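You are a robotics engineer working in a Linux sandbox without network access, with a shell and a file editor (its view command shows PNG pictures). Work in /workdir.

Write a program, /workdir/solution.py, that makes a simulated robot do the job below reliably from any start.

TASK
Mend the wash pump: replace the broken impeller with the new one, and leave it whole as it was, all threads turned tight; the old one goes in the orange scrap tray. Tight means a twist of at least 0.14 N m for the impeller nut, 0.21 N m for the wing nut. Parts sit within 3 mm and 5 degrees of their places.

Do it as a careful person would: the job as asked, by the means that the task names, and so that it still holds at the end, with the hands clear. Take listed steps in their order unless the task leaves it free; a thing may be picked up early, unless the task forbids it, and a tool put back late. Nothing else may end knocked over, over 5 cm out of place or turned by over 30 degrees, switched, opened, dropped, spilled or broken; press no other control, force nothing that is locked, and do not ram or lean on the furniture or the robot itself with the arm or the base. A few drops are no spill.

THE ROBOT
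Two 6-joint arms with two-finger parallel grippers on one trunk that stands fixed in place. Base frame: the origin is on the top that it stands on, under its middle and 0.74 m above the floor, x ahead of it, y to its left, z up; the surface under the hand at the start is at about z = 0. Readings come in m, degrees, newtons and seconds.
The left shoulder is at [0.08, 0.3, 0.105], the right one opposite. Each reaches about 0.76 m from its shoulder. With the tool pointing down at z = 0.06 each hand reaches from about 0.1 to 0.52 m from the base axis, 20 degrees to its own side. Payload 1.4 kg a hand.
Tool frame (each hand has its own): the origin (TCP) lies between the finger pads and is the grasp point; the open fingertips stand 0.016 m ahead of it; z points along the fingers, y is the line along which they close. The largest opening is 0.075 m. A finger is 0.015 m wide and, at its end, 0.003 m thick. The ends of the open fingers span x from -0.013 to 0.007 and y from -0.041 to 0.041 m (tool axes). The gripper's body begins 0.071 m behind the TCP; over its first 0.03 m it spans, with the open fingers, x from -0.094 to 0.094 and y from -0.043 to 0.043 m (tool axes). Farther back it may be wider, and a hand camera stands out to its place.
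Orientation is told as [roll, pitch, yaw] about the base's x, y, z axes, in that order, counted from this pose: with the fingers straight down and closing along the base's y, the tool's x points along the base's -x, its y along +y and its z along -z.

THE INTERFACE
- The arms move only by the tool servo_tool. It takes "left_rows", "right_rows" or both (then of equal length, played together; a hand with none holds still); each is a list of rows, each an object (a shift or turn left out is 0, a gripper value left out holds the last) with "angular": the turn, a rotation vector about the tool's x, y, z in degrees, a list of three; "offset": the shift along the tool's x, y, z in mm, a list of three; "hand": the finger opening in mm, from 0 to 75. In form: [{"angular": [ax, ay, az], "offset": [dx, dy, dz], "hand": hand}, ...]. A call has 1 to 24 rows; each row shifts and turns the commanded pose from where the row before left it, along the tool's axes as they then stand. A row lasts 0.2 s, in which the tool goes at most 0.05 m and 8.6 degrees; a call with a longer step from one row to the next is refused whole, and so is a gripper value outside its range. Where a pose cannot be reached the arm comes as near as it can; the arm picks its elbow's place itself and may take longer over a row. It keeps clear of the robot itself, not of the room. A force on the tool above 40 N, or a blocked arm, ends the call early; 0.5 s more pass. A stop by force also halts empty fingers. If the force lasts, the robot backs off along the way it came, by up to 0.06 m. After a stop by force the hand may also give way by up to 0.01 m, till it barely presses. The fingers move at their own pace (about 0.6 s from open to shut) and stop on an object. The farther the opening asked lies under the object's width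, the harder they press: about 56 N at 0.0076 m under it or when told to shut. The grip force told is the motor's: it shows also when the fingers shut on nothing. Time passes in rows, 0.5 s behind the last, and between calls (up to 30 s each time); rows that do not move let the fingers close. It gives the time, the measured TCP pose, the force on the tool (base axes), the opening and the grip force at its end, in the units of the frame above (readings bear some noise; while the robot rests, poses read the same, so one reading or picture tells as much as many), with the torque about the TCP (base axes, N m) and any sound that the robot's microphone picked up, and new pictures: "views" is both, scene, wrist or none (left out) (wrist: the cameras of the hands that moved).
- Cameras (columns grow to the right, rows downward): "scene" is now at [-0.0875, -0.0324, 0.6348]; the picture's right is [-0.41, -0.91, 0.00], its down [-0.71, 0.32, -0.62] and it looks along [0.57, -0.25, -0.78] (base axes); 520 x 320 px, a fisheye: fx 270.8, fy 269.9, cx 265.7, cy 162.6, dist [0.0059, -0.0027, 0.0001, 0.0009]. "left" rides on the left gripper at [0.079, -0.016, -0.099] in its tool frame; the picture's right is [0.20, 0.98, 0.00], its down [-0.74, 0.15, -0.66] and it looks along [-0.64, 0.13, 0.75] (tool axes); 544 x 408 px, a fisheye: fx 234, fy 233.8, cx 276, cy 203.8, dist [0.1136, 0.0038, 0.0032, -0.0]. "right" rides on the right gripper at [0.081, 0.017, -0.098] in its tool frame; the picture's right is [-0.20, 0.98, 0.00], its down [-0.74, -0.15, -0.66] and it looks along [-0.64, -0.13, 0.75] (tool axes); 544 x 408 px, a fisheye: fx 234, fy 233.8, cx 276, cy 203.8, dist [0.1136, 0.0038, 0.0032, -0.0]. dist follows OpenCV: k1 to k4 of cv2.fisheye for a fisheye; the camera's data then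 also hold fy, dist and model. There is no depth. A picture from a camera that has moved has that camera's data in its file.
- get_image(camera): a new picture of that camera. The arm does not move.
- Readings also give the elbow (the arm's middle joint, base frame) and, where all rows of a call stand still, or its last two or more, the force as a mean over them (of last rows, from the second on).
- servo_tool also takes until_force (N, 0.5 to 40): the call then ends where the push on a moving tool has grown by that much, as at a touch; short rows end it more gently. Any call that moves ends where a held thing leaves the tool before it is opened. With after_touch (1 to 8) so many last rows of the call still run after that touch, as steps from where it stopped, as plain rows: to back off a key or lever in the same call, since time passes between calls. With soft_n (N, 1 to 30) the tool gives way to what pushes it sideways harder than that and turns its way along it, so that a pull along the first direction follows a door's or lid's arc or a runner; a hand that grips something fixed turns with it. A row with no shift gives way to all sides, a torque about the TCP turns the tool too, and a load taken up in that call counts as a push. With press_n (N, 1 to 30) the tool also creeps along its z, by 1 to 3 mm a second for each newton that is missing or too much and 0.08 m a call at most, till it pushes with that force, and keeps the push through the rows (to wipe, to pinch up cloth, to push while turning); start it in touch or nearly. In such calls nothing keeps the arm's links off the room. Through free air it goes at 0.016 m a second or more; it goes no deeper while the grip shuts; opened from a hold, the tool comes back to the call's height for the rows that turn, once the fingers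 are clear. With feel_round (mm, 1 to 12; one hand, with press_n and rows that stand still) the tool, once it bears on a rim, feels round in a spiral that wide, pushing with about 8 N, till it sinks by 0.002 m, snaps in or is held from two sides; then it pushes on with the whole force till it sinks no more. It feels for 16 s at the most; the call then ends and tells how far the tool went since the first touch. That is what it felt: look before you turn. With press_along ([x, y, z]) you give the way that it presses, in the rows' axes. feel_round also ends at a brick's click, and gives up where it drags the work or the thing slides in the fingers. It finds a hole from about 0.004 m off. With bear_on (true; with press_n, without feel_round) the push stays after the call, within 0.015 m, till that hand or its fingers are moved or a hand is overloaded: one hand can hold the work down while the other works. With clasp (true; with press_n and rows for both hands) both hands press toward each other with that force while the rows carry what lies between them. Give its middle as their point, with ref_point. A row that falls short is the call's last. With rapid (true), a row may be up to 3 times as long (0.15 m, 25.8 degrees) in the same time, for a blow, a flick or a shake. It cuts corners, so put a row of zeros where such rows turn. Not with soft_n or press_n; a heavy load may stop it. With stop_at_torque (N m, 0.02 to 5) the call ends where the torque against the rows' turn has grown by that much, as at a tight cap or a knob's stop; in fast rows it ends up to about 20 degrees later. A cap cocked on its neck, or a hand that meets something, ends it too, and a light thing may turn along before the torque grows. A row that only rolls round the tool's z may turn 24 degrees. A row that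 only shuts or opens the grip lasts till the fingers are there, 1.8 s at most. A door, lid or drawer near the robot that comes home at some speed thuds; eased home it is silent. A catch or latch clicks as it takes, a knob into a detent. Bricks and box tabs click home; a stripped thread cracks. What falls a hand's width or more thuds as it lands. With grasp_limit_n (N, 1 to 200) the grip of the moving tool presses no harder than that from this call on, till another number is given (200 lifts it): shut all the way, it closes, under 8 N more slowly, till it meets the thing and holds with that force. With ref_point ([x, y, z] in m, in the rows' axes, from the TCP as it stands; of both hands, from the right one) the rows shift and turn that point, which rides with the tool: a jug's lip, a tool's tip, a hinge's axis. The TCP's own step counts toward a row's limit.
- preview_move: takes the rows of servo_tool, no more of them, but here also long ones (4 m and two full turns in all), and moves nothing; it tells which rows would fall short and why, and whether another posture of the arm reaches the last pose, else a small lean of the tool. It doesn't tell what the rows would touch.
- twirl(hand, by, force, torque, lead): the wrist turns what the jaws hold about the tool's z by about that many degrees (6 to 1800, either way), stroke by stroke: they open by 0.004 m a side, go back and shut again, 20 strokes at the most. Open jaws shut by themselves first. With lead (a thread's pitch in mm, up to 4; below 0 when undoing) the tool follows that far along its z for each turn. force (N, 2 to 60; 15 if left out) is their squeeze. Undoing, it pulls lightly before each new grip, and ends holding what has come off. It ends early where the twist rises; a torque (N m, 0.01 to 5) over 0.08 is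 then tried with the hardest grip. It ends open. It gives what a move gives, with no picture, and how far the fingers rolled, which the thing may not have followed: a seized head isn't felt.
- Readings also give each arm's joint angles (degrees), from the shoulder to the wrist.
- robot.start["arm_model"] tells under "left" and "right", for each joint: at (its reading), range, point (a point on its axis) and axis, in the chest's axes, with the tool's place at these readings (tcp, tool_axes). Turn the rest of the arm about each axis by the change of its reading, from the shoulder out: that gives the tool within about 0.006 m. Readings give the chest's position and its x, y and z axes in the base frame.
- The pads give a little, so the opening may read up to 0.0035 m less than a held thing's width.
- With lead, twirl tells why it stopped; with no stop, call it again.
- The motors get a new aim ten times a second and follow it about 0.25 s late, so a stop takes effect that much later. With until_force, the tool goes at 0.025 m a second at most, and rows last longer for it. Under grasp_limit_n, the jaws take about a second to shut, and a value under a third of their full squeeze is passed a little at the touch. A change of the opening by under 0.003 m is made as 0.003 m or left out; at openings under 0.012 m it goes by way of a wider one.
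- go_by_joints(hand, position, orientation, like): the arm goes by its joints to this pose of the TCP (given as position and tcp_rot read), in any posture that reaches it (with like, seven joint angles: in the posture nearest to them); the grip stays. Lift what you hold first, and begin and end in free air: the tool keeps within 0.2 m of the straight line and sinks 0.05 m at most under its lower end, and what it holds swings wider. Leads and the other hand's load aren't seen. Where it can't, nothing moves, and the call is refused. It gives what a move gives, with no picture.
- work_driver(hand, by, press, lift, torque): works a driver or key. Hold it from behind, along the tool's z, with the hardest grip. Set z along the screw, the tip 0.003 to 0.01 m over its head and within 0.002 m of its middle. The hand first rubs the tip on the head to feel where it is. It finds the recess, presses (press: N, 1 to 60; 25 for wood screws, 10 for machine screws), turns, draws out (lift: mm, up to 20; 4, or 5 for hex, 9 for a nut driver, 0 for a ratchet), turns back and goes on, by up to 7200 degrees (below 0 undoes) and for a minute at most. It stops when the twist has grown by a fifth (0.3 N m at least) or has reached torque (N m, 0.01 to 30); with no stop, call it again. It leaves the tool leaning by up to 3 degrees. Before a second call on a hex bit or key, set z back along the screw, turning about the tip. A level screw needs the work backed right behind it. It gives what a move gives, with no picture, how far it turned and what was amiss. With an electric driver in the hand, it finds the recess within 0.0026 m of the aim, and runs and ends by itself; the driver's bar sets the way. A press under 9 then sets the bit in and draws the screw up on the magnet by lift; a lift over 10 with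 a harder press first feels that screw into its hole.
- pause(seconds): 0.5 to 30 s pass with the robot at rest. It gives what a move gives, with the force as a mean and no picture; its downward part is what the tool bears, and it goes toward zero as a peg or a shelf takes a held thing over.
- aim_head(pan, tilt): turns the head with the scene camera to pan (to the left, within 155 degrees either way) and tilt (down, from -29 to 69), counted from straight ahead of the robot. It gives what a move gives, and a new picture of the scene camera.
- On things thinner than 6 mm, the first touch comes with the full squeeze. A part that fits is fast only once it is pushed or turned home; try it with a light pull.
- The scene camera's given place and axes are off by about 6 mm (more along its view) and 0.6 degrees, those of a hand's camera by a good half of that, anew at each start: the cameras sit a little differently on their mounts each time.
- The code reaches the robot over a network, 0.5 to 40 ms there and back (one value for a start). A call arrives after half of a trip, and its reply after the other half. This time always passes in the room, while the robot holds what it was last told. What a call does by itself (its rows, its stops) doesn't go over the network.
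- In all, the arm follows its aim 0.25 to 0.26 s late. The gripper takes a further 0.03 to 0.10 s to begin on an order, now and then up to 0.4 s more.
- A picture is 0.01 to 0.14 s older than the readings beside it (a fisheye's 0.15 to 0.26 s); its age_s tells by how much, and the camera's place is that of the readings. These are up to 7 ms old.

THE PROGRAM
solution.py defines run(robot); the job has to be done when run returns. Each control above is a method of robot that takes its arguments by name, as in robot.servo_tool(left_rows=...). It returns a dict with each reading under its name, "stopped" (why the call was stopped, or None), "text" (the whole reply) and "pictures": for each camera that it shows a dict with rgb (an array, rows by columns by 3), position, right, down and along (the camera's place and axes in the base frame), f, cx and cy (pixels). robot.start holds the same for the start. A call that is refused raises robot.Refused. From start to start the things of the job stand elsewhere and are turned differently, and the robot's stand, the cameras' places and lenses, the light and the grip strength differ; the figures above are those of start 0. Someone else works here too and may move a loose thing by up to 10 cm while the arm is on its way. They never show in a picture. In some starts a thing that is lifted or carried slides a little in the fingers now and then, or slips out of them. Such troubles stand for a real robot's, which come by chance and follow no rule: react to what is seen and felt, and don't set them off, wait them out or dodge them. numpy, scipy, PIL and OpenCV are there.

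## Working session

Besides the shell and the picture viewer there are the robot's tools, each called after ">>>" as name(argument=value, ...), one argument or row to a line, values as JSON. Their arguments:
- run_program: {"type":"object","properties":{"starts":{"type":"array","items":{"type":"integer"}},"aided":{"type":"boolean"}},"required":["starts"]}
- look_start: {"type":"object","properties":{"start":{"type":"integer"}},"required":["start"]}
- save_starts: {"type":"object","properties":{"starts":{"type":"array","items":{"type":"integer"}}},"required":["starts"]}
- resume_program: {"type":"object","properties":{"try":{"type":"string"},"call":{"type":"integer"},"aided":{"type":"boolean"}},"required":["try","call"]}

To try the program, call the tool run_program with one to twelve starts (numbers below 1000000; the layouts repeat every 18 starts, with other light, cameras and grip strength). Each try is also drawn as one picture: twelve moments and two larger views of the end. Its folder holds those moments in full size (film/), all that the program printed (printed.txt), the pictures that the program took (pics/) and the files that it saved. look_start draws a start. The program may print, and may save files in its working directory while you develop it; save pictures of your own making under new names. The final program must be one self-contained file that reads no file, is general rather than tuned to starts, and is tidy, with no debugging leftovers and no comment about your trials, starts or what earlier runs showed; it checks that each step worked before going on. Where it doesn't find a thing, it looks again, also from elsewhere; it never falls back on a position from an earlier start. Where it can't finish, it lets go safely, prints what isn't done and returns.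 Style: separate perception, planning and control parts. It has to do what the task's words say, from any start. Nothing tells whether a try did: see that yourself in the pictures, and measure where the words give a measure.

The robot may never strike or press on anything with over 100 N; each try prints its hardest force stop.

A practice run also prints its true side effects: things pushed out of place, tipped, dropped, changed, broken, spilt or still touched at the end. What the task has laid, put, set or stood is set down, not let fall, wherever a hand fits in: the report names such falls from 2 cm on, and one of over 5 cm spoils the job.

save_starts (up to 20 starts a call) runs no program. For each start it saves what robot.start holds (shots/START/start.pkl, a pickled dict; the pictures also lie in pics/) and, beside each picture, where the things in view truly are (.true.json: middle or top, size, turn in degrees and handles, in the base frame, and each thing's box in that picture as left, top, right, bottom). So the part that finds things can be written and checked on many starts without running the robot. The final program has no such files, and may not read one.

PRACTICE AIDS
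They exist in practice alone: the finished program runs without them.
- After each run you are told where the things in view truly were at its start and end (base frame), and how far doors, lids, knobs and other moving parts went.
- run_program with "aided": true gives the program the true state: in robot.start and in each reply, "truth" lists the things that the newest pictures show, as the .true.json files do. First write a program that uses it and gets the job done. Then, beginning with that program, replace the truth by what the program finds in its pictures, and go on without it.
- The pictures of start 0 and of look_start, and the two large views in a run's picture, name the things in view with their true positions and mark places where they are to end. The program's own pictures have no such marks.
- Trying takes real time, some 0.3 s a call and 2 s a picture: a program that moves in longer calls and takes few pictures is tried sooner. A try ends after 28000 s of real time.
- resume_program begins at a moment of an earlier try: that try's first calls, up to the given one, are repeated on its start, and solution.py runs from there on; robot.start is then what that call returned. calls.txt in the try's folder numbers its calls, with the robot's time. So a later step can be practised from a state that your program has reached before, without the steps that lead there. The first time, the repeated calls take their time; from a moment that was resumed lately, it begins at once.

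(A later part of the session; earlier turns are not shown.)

```bash
cd /workdir && ls && wc -l src/*.py dev/*.py && cat mk.sh && cat dev/t7.py
```

```text
__pycache__
dev
kin.py
mk.sh
montage.py
pics
runs
shots
solution.py
src
start0
v
  117 src/a_geometry.py
  138 src/b_shapes.py
   72 src/c_parts.py
  175 src/d_vision.py
  204 src/e_belief.py
   85 src/f_planning.py
  129 src/g_hand.py
   35 dev/base0.py
   16 dev/crop.py
   32 dev/fake.py
   81 dev/lab.py
   24 dev/t1.py
   26 dev/t2.py
   20 dev/t3.py
   25 dev/t4.py
   37 dev/t5.py
  108 dev/t6.py
  132 dev/t7.py
   59 dev/tools.py
   56 dev/vis0.py
 1571 total
#!/bin/bash
# dev build: sources + given dev files
cd /workdir; cat src/*.py "$@" > solution.py; python3 -m py_compile solution.py && wc -l solution.py
class Thing(Frame):
    def __init__(s,B,name,shape,parent,T,sig):
        super().__init__(B,parent,T,sig); s.name,s.shape=name,shape
THINGS=[]
def obstacles(skip=()):
    s=Shape().block(box_corners((-200,900),(-900,900),(-50,BOARD))).tube(50,0,700)
    s.block(box_corners((500,700),(-400,400),(0,270)))
    for t in THINGS:
        if t not in skip and not isinstance(t.parent,ToolFrame): s.add(t.shape,t.place,False)
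    return s
def shape_points(shape):
    P=[shape.edges[:,:3]]
    for s in shape.solids:
        if isinstance(s,Tube): P.append(carry(s.frame,[s.radius*direction(a)+z*UP for a in range(0,360,20) for z in (s.low,s.high)]))
    return np.vstack(P)
def travel(h,T,opening=None):
    pts=gripper_points(int(max(h.opening,opening or 0)))
    if h.load: pts=np.vstack([pts,carry(h.load.T,shape_points(h.load.shape))])
    t0=time.process_time(); w=route(h.tool,h.aimed,T,pts,obstacles())
    print('   route',None if w is None else len(w),round(time.process_time()-t0,2))
    if w is None:
        print('no route',h.aimed[:3,3],T[:3,3],clearance(pts,h.aimed,obstacles()),clearance(pts,T,obstacles()),h.tool.angles_for(T)); raise Trouble('no route')
    return h.swing(w,opening)
def whole(pump,skip=()):
    s=Shape().add(pump.shape)
    for t in THINGS:
        if t.parent is pump and t not in skip: s.add(t.shape,t.T)
    return s
def see_pump(h,pump,skip=(),**kw):
    return see(h,h.look(),pump,whole(pump,skip),others=[(h.load,h.load.shape)] if h.load else [],**kw)
def stroke_rows(h,centre,y0,y1,rise,step):
    n=int(np.ceil(abs(y1-y0)/step)); P=[]
    for k in range(n):
        c=centre+UP*rise*(k+1)/n; P.append(pitched_to_reach(h.tool,down(c,y0+(y1-y0)*(k+1)/n),c-10*UP))
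    return h.rows_along(h.readings_for(P),40,25.5 if step>8.5 else 8.5)
def unscrew(h,pump,nut):
    robot=h.robot; b=h.bearing(nut.position); G=19.5
    y0=b-30+wrap(yaw_of(nut.place)-(b-30),180)
    at=lambda dz=0: nut.position+(G+dz)*UP
    T=lambda y,dz=0: pitched_to_reach(h.tool,down(at(dz),y),at(dz)-10*UP)
    travel(h,leaned_to_reach(h.tool,down(at(28),y0)),opening=44); see_pump(h,pump)
    h.move(T(y0),pace=10); see_pump(h,pump); h.move(T(y0)); h.settle(); show(h,'at nut'); turned_by=0
    for stroke in range(20):
        y1=b+95 if stroke==0 else y0+180
        if y1-y0<50: y1=y0+25
        rise=(y1-y0)/360; rows=[{'hand':0.0 if stroke==0 else 11.0}]
        rows+=stroke_rows(h,at(),y0,y1,rise,7.5 if stroke==0 else 22.5)+[{}]
        nut.T=nut.T@upright(0,0,rise,y1-y0); turned_by+=y1-y0
        if turned_by>6*360:
            h.play(rows,rapid=True); h.move(T(y1,4)); show(h,f'pull {turned_by:.0f}'); print(robot.near('wing nut',nut.position))
            if h.place[2,3]>at(2.3)[2] and h.force[2]>-4: break
            rows=h.rows_along(h.readings_for([T(y1)]))+[{}]
        y0=y1-180
        rows+=[{'hand':42.0}]+stroke_rows(h,at(),y1,y0,0,22.5)+[{}]
        h.play(rows+[{}]*(stroke%4==0),rapid=True); show(h,'stroke'); print(robot.near('wing nut',nut.position),f'believed {yaw_of(nut.place):.0f}')
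        if stroke%4==0: see_pump(h,pump,(nut,)); h.move(T(y0)); h.settle(0.7,1)
    nut.put(h.tool,inverse(T(y1))@nut.place,(.5,.3,.7,2,2,5)); h.load=nut
    h.move(T(y1,12),pace=6); show(h,'off'); h.look()
    h.move(leaned_to_reach(h.tool,down(at(0)*[1,1,0]+165*UP,y1))); h.look()
def set_down(h,spot,yaw=None,gap_=0):
    part=h.load
    want=lambda y,dz: upright(spot[0],spot[1],BOARD+dz,y)@inverse(part.T)
    y=yaw if yaw is not None else h.bearing(spot)-(tool_yaw(inverse(part.T)))
    travel(h,want(y,25)); h.look(); show(h,'hover')
    h.move(want(y,5)); h.settle(.8,1); show(h,'near')
    for dz in (-1.5,-3.5,-5.5,-7.5):
        ok=h.move(want(y,dz),pace=3,until_force=12); show(h,f'down {dz}'); print(h.robot.near(part.name,spot),'believed',part.position)
        if not ok or h.force[2]>4: break
    h.look(); w=h.opening
    h.grip(min(75,w+24)); show(h,'released'); T=part.place; part.put(None,upright(T[0,3],T[1,3],BOARD,yaw_of(T)),(1.5,1.5,.3,.3,.3,5)); h.load=None
    h.look(); h.move(shifted(h.place,(0,0,35))); h.look(); print(h.robot.near(part.name,spot),'believed',part.position)
def park(h): travel(h,leaned_to_reach(h.tool,down((300,(1 if h.side=='left' else -1)*370,150),0)))
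def run(robot):
    robot=Spy(robot,*REPLAY); B=Belief(); R=Hand(robot,'right',B); L=Hand(robot,'left',B)
    try:
        t=robot.things('wash pump motor')[0]
        pump=Thing(B,'wash pump motor',motor_shape(),None,upright(t['centre'][0]*1000,t['centre'][1]*1000,BOARD,t['yaw']+90),(3,3,.5,.1,.1,1))
        housing=Thing(B,'pump housing',housing_shape(),pump,pose((0,0,PLATE)),(.2,.2,.1,.1,.1,.2))
        nuts=[Thing(B,'wing nut',wing_nut_shape(),pump,upright(*(s+(PLATE+EAR)*UP),90),(.1,.1,.1,.1,.1,5)) for s in STUDS]
        THINGS.extend([pump,housing]+nuts); py=pump.position[1]
        for t in robot.things('orange scrap tray')+robot.things('new impeller'):
            THINGS.append(Thing(B,t['name'],Shape().tube(t['size'][0]*600,0,t['size'][2]*1000),None,pose((t['centre'][0]*1000,t['centre'][1]*1000,8)),np.ones(6)))
        calibrate(R,pump,whole(pump)); unscrew(R,pump,nuts[2]); set_down(R,np.array([370,py-130,0]))
        if py<-20: unscrew(R,pump,nuts[0]); set_down(R,np.array([370,py-190,0]))
        park(R); calibrate(L,pump,whole(pump))
        unscrew(L,pump,nuts[1]); set_down(L,np.array([380,py+330,0]))
        if py>=-20: unscrew(L,pump,nuts[0]); set_down(L,np.array([380,py+270,0]))
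        h=L; b=h.bearing(pump.position); c=lambda dz=0: housing.position+(57+dz)*UP
        for lean in range(0,45,2):
            T=lambda dz=0: pitched(down(c(dz),b),lean,c(dz))
            if h.tool.slack(T(60))>2: break
        print('lean',lean)
        travel(h,T(35),opening=70); see_pump(h,pump); h.move(T(),pace=10); see_pump(h,pump); h.move(T()); h.settle(); show(h,'at neck'); h.look()
        h.grip(0,40); show(h,'grip'); h.look(); T0=h.place
        housing.hand_over(h.tool,(.3,.3,.3,.3,.3,.3)); h.load=housing
        for dz in (5,20,40,58):
            h.move(shifted(T0,(0,0,dz)),pace=5); show(h,f'lift {dz}'); v=h.look(); print(robot.near('pump housing',pump.position),robot.near('wash pump motor',pump.position))
            see(h,v,housing,housing.shape)
        THINGS.append(Thing(B,'guide ring',Shape().tube(38,0,34),pump,pose((0,0,PLATE)),np.ones(6)))
        set_down(h,np.array([310,py+175,0]),0)
        for h in (L,R):
            b=h.bearing(pump.position)
            for a,z,yaw in [(0,170,0),(0,145,-70),(0,145,70),(-30,140,20),(0,145,-110),(0,145,110)]:
                travel(h,leaned_to_reach(h.tool,down(pump.position*[1,1,0]+a*direction(b+yaw)+z*UP,b+yaw)),opening=75); robot.tag='ring'; see(h,h.look(),pump,whole(pump)); robot.tag=''
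            park(h)
        robot.get_image(camera='scene')
        ring=THINGS[-1]; ring.shape=Shape().ring(38,22,72).tube(38,0,22,3).ring(17.5,34,40).tube(17.5,22,34,bore=13.4).ring(13.4,34,32,-1); ring.put(pump,pose((0,0,PLATE)),(.3,.3,.1,.1,.1,.1))
        pump.shape.ring(42,PLATE+3.7,72)
        for st in STUDS: pump.shape.tube(2.7,PLATE,PLATE+40,8,frame=pose(st))
        h=L; b=h.bearing(pump.position); c=lambda dz=0: ring.position+(41.5+dz)*UP
        for lean in range(0,45,2):
            T=lambda dz=0: pitched(down(c(dz),b),lean,c(dz)-12*UP)
            if h.tool.slack(T(56))>2: break
        print('lean',lean)
        travel(h,T(35),opening=58); see_pump(h,pump); h.move(T(),pace=10); see_pump(h,pump); h.move(T()); h.settle(); show(h,'at collar')
        h.grip(0,25); show(h,'grip'); h.look(); T0=h.place
        ring.hand_over(h.tool,(.3,.3,.3,.3,.3,.3)); h.load=ring
        for dz in (5,25,56):
            h.move(shifted(T0,(0,0,dz)),pace=5); show(h,f'lift {dz}'); v=h.look(); print(robot.near('guide ring',pump.position),robot.near('wash pump motor',pump.position))
            see(h,v,ring,ring.shape)
        set_down(h,np.array([190,py+200,0]),0)
        THINGS.append(Thing(B,'x',Shape().tube(27,4,17).tube(11,17,32),pump,pose((0,0,PLATE)),np.ones(6)))
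        b=h.bearing(pump.position)
        for a,z,yaw in [(0,160,0),(0,135,-70),(0,135,70),(-35,135,20),(20,130,-110),(20,130,110)]:
            travel(h,leaned_to_reach(h.tool,down(pump.position*[1,1,0]+a*direction(b+yaw)+z*UP,b+yaw)),opening=75); robot.tag='open'; see(h,h.look(),pump,whole(pump)); robot.tag=''
        print(robot.truth)
        park(h); h=R
        for a,d,z,pitch in [(20,135,50,20),(50,135,60,30),(90,135,60,30)]:
            travel(h,pitched(down(pump.position*[1,1,0]-d*direction(a)+z*UP,a),pitch,pump.position*[1,1,0]-d*direction(a)+z*UP)); robot.tag='label'; h.look(); robot.tag=''
        park(h)
    finally: dump()
REPLAY=('007_start5',234)
```

```bash
cd /workdir && cat dev/lab.py && cat src/g_hand.py
```

```text
# ---------------------------------------------------------------- dev helpers
import pickle, time
np.set_printoptions(precision=2, suppress=True, linewidth=200)
LOG=[]; SEEN=[]
class Spy:
    """wraps the robot: logs every call; replays the first calls of an earlier try"""
    def __init__(s, robot, replay=None, upto=0):
        s.old=pickle.load(open(f'/workdir/runs/{replay}/log.pkl','rb'))[:upto+1] if replay else []
        s.robot=robot; s.start=s.old[0]['r'] if replay else robot.start; s.Refused=robot.Refused; s.truth={}; s.n=0; s.tag=''; s.wall=0; s.note('start',{},s.start)
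    @property
    def live(s): return s.n+1>=len(s.old)
    def note(s,name,kw,r):
        s.last=r
        if r.get('truth'): s.truth=r['truth']
        LOG.append(dict(n=s.n,name=name,kw=kw,tag=s.tag,r={k:v for k,v in r.items()}))
        for l in r.get('text','').split('\n'):
            if not l.startswith(('t:','left_','right_','chest','head pan','left joints','right joints','taken')) and l: print('   !',s.n,l[:300])
        if r.get('stopped'): print('   ! stopped',s.n,r['stopped'])
    def __getattr__(s,name):
        def g(**kw):
            if not s.live:
                e=s.old[s.n+1]; assert e['name']==name,(s.n,e['name'],name); r=e['r']
                if s.n+2==len(s.old): print('=========== live from here')
            else:
                t0=time.time(); r=getattr(s.robot,name)(**kw); s.wall+=time.time()-t0
            s.n+=1; s.note(name,kw,r); return r
        return g
    def things(s,name): return [t for t in s.truth if t['name']==name]
    def near(s,name,p):
        ts=s.things(name)
        if not ts: return None
        t=min(ts,key=lambda t:flat_distance(np.array(t['centre'])*1000,p))
        return f"{name} c{np.array(t['centre'])*1000} yaw {t['yaw']} tilt {t.get('tilt')} z{np.array(t['foot_top_z'])*1000}"
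def dump():
    if not globals().get('OFFLINE'): pickle.dump(LOG,open('log.pkl','wb'))
def show(h,tag=''):
    T=h.place; e=step_of(inverse(h.reading)@h.aim); R=h.reading[:3,:3]
    print(f"#{h.robot.n} [{h.reply['t']:.1f} w{h.robot.wall:.0f}] {tag} {h.side[0]} p{T[:3,3]} yaw {heading(-T[:3,0]):.1f} lag{R@e[:3]}{R@e[3:]} F{h.force} T{h.torque} open {h.opening:.1f} gf {h.squeeze} q{h.tool.angles.round(0)}")
def leaned(h,T,lean):
    return turned(T,lean*direction(h.bearing(T[:3,3])-90),T[:3,3])
def reach(h,T,margin=2):
    for lean in range(0,45,2):
        if h.tool.slack(leaned(h,T,lean))>=margin: return leaned(h,T,lean)
    raise Trouble('no reach')
def goq(h,*Ts,opening=None): return h.swing([h.tool.angles_for(reach(h,T)) for T in Ts],opening)
NOISE=(0.15,0.15,0.15,0.08,0.08,0.12)
def see(h,view,frame,shape,others=(),need=0.5,yaws=(0,),absorb=True):
    B=frame.belief
    screen=Shape().add(gripper_screen(h.opening,2.5),inverse(h.camera.T))
    for f,s in others: screen.add(s,inverse(h.camera.place)@f.place,False)
    T,C=B.expect(frame,h.camera,NOISE)
    F=Fitter(view,shape,T,C,screen); fit=F.best()
    for y in yaws[1:]:
        F2=Fitter(view,shape,T@upright(0,0,0,y),C,screen); f2=F2.best()
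        if f2.support>fit.support: fit=F.refine(f2.T,(2,1.5))
    d=step_of(inverse(T)@fit.T)
    print(f'   see sup {fit.support:.2f} n {fit.count} d{d} sd{np.sqrt(np.diag(C))}')
    if fit.support>need and absorb: B.absorb(frame,h.camera,NOISE,fit); view.place=h.camera.place
    SEEN.append(dict(n=h.robot.n,tag=h.robot.tag,side=h.side,view=view,T=fit.T,cov=C,screen=screen,name=getattr(frame,'name',''),fit=fit,angles=h.tool.angles))
    return fit
def see_fingers(h):
    B=h.camera.belief; view=h.look(); N=(0.1,0.1,0.1,0.05,0.05,0.05)
    T,C=B.expect(h.tool,h.camera,N); F=Fitter(view,finger_edges(h.opening,h.mount[:3,3]),T,C); fit=F.best(5)
    print(f'   fingers sup {fit.support:.2f} n {fit.count} d{step_of(inverse(T)@fit.T)}')
    if fit.support>0.5: B.absorb(h.tool,h.camera,N,fit)
    print('   mount',step_of(h.camera.T@inverse(h.mount)), h.camera.T[:3,3]-h.mount[:3,3])
def pump_shape(nuts=(0,1,2),housing=True):
    s=motor_shape()
    if housing: s.add(housing_shape(),pose((0,0,PLATE)))
    for k in nuts: s.add(wing_nut_shape(),upright(*(STUDS[k]+(PLATE+EAR)*UP),90))
    return s
def calibrate(h,pump,shape,fingers=True):
    c=pump.position*[1,1,0]; b=h.bearing(c); u=direction(b)
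    sg=1 if h.side=='left' else -1
    if fingers:
        goq(h,down((300,sg*280,170),0))
        for o in (15,45,75): h.grip(o); see_fingers(h)
    for k,(a,z,yaw) in enumerate([(-20,190,0),(-10,175,-80),(-20,165,0),(-10,175,80),(-40,185,30)]):
        goq(h,down(c+a*u+z*UP,b+yaw)); show(h,'cal'); see(h,h.look(),pump,shape,yaws=(0,-5,5) if k==0 else (0,))
        print('   dq',h.tool.errors[:6],'pump',pump.position,yaw_of(pump.place))
# ======================================================================================
# Control: one arm with its gripper and camera. Poses are true ones, not readings.
# ======================================================================================

class Trouble(Exception):
    """A step did not work out."""


class Hand:
    MOST_ROWS = 24

    def __init__(self, robot, side, belief):
        start = robot.start
        chest = pose(np.array(start['chest position']) * 1000, squared(np.array(start['chest axes'], float).T))
        self.robot, self.side = robot, side
        self.chain = Chain(start['arm_model'][side], chest)
        self.tool = ToolFrame(belief, self.chain)
        self.note(start)
        self.aim = self.reading
        self.mount = inverse(self.reading) @ View(start['pictures'][side]).given
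        self.camera = Frame(belief, self.tool, self.mount, (3, 3, 4.5, 0.4, 0.4, 0.4))
        self.load = None
        self.at_rest = True

    def note(self, reply):
        def value(name):
            return np.array(reply[f'{self.side}_{name}'], float)

        axes = Rotation.from_euler('xyz', value('tcp_rot'), degrees=True).as_matrix() @ TOOL_DOWN
        self.reply, self.reading = reply, pose(value('position') * 1000, axes)
        self.force = value('mean force' if f'{self.side}_mean force' in reply else 'wrist_force')
        self.torque, self.opening, self.squeeze = value('wrist_torque'), value('opening') * 1000, value('grasp_force')
        self.tool.read(self.reading)

    @property
    def place(self):
        return self.tool.place

    @property
    def aimed(self):
        """The true pose that the arm was last sent to."""
        return self.chain.forward(self.chain.solve(self.aim, self.tool.angles) + self.tool.bias)[0]

    def bearing(self, point):
        return self.chain.bearing(point)

    def play(self, rows, **options):
        """Sends rows; tells whether they all ran."""
        for first in range(0, len(rows), self.MOST_ROWS):
            rows_now = {f'{self.side}_rows': rows[first:first + self.MOST_ROWS]}
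            self.note(self.robot.servo_tool(**rows_now, **options))
            if self.reply['stopped'] or 'out of reach' in self.reply['text']:
                self.aim, self.at_rest = self.reading, False
                return False
        self.at_rest = len(rows) > 1 and not rows[-1] and not rows[-2]
        return True

    def rows_along(self, readings, pace=30.0, swing=8.0):
        rows = []
        for goal in readings:
            start = self.aim
            distance, angle = gap(start, goal)
            count = max(1, int(np.ceil(distance / pace - 1e-6)), int(np.ceil(angle / swing - 1e-6)))
            for number in range(count):
                following = between(start, goal, (number + 1) / count)
                step = step_of(inverse(self.aim) @ following)
                rows.append({'offset': step[:3].tolist(), 'angular': step[3:].tolist()})
                self.aim = following
        return rows

    def readings_for(self, poses):
        readings, angles = [], self.tool.angles
        for T in poses:
            angles = self.tool.angles_for(T, angles)
            if self.chain.slack(angles) < -1.5:
                raise Trouble(f'the {self.side} arm cannot reach there')
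            readings.append(self.chain.forward(angles)[0])
        return readings

    def follow(self, poses, pace=30.0, swing=8.0, opening=None, rest=2, **options):
        rows = self.rows_along(self.readings_for(poses), pace, swing)
        if opening is not None:
            rows[0]['hand'] = float(opening)
        return self.play(rows + [{}] * rest, **options)

    def move(self, T, pace=30.0, **options):
        """Goes straight to a pose."""
        start = self.aimed
        distance, angle = gap(start, T)
        count = int(np.ceil(max(distance / 30, angle / 7.5, 0.01)))
        return self.follow([between(start, T, (n + 1) / count) for n in range(count)], pace, **options)

    def swing(self, waypoints, opening=None):
        """Goes through joint angles, each leg straight in the joints."""
        readings, start = [], self.chain.solve(self.aim, self.tool.angles)
        for goal in waypoints:
            distance, angle = gap(self.chain.forward(start)[0], self.chain.forward(goal)[0])
            count = int(np.ceil(max(distance / 27, angle / 7.3, np.abs(goal - start).max() / 9, 0.01)))
            readings += [self.chain.forward(start + (goal - start) * (n + 1) / count)[0] for n in range(count)]
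            start = goal
        rows = self.rows_along(readings, 40.0, 8.5)
        if opening is not None:
            rows[0]['hand'] = float(opening)
        return self.play(rows + [{}] * 2)

    def settle(self, tolerance=0.5, tries=3):
        """Makes up for what friction leaves between the aim and the reading."""
        for _ in range(tries):
            miss = step_of(inverse(self.reading) @ self.aim)
            if np.linalg.norm(miss[:3]) < tolerance and np.linalg.norm(miss[3:]) < tolerance:
                break
            miss = np.clip(miss, -5, 5)
            self.play([{'offset': miss[:3].tolist(), 'angular': miss[3:].tolist()}, {}, {}])

    def grip(self, opening, limit=None):
        options = {} if limit is None else {'grasp_limit_n': limit}
        self.play([{'hand': float(opening)}, {}, {}], **options)

    def look(self):
        if not self.at_rest:
            self.play([{}, {}])
        reply = self.robot.get_image(camera=self.side)
        view = View(reply['pictures'][self.side])
        self.reading = view.given @ inverse(self.mount)
        self.tool.read(self.reading)
        view.place = self.camera.place
        return view
```

>>> resume_program(
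  try="007_start5",
  call=234,
  aided=true,
)

```text
start 5: the program ran to its end; ended at 534 s after 49 calls; force stops 2, the hardest at 55 N; side effects: none; picture: runs/008_start5/film.png
truly, at the start (base frame, m): new impeller middle [0.254, -0.142, 0.015], turned -99.0 degrees; guide ring middle [0.26, 0.05, 0.091], turned -90.0 degrees; pump housing middle [0.253, 0.05, 0.104], turned -90.0 degrees; wing nut middle [0.32, 0.05, 0.12], turned -90.0 degrees; wing nut middle [0.226, 0.099, 0.12], turned -90.0 degrees; wing nut middle [0.226, 0.001, 0.12], turned -90.0 degrees; scrap top [0.25, -0.26, 0.012], turned -90.0 degrees; orange scrap tray middle [0.25, -0.26, 0.019], turned -90.0 degrees; teal t-shirt middle [0.311, -0.517, 0.032], its own corners (two of the hem, then the upper outer ends) [[0.315, -0.596, 0.001], [0.307, -0.524, 0.001], [0.409, -0.468, 0.001], [0.234, -0.572, 0.001]], the middle of its top edge [0.333, -0.433, 0.005], 21% lying open; wash pump motor middle [0.26, 0.05, 0.065], turned -90.0 degrees; green parts board middle [0.27, 0.05, 0.004], turned -90.0 degrees; pump leaflet middle [0.595, 0.05, 0.133], turned -90.0 degrees
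truly, at the end (base frame, m): new impeller middle [0.254, -0.142, 0.015], turned -99.0 degrees; guide ring middle [0.187, 0.258, 0.025], turned -88.0 degrees; pump housing middle [0.302, 0.231, 0.038], turned -88.0 degrees; impeller nut middle [0.243, 0.039, 0.099], turned -106.0 degrees; wing nut middle [0.372, 0.328, 0.018], turned -16.0 degrees; wing nut middle [0.377, 0.391, 0.018], turned -5.0 degrees; wing nut middle [0.376, -0.08, 0.018], turned -164.0 degrees; broken impeller middle [0.243, 0.039, 0.085], turned -106.0 degrees; scrap top [0.25, -0.26, 0.012], turned -90.0 degrees; orange scrap tray middle [0.25, -0.26, 0.019], turned -90.0 degrees; teal t-shirt middle [0.311, -0.517, 0.032], its own corners (two of the hem, then the upper outer ends) [[0.315, -0.596, 0.001], [0.307, -0.524, 0.001], [0.409, -0.468, 0.001], [0.234, -0.572, 0.001]], the middle of its top edge [0.333, -0.433, 0.005], 21% lying open; green parts board middle [0.27, 0.05, 0.004], turned -90.0 degrees; wash pump motor middle [0.243, 0.039, 0.065], turned -106.0 degrees; pump leaflet middle [0.595, 0.05, 0.133], turned -90.0 degrees
0.015], 'yaw': -90.0, 'tilt': 0, 'foot_top_z': [0.091, 0.106]}, {'name': 'wing nut', 'centre': [0.372, 0.328, 0.018], 'size': [0.032, 0.015, 0.02], 'yaw': -16.0, 'tilt': 0, 'foot_top_z': [0.008, 0.028]}, {'name': 'wing nut', 'centre': [0.377, 0.391, 0.018], 'size': [0.032, 0.015, 0.02], 'yaw': -5.0, 'tilt': 0, 'foot_top_z': [0.008, 0.028]}, {'name': 'wing nut', 'centre': [0.376, -0.08, 0.018], 'size': [0.032, 0.015, 0.02], 'yaw': -164.0, 'tilt': 0, 'foot_top_z': [0.008, 0.028]}, {'name': 'broken impeller', 'centre': [0.26, 0.05, 0.085], 'size': [0.054, 0.054, 0.013], 'yaw': -90.0, 'tilt': 0, 'foot_top_z': [0.078, 0.091]}, {'name': 'scrap', 'top': [0.25,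 -0.26, 0.012], 'size': [0.104, 0.104], 'yaw': -90.0}, {'name': 'wash pump motor', 'centre': [0.26, 0.05, 0.065], 'size': [0.144, 0.144, 0.113], 'yaw': -90.0, 'tilt': 0, 'foot_top_z': [0.008, 0.121]}, {'name': 'green parts board', 'centre': [0.27, 0.05, 0.004], 'size': [0.82, 0.29, 0.008], 'yaw': -90.0, 'tilt': 0, 'foot_top_z': [0.0, 0.008]}, {'name': 'orange scrap tray', 'centre': [0.25, -0.26, 0.019], 'size': [0.11, 0.11, 0.022], 'yaw': -90.0, 'tilt': 0, 'foot_top_z': [0.008, 0.03]}, {'name': 'teal t-shirt', 'centre': [0.311, -0.517, 0.032], 'corners': [[0.355, -0.418, 0.002], [0.211, -0.588, 0.004], [0.26, -0.618, 0.004], [0.428, -0.47, 0.008]], 'top_z': 0.111, 'own_corners': [[0.315, -0.596, 0.001], [0.307, -0.524, 0.001], [0.409, -0.468, 0.001], [0.234, -0.572, 0.001]], 'lies_open': 0.21, 'neck': [0.333, -0.433, 0.005]}, {'name': 'pump leaflet', 'centre': [0.595, 0.05, 0.133], 'size': [0.42, 0.193, 0.265], 'yaw': -90.0, 'tilt': 0, 'foot_top_z': [0.0, 0.265]}]
   route 1 0.14
   ! 275 stops so far: 1, the hardest at 55 N
   route 1 0.1
   ! 276 right hand out of reach, approached as far as the arm can: row 16 (row 16: the arm would meet the robot's body; short by 0.009 m and 1.0 degrees)
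   ! 276 stops so far: 2, the hardest at 55 N
   ! 276 stopped in row 16 (right hand): the force on the tool passed its limit at 46 N (the readings are from after the stop); the commanded pose is now the measured one
   ! stopped 276 stopped in row 16 (right hand): the force on the tool passed its limit at 46 N (the readings are from after the stop); the commanded pose is now the measured one
   ! 277 stops so far: 2, the hardest at 55 N
   route 1 0.07
   ! 279 stops so far: 2, the hardest at 55 N
   route 1 0.09
   ! 281 stops so far: 2, the hardest at 55 N
   route 1 0.08
   ! 283 stops so far: 2, the hardest at 55 N
```

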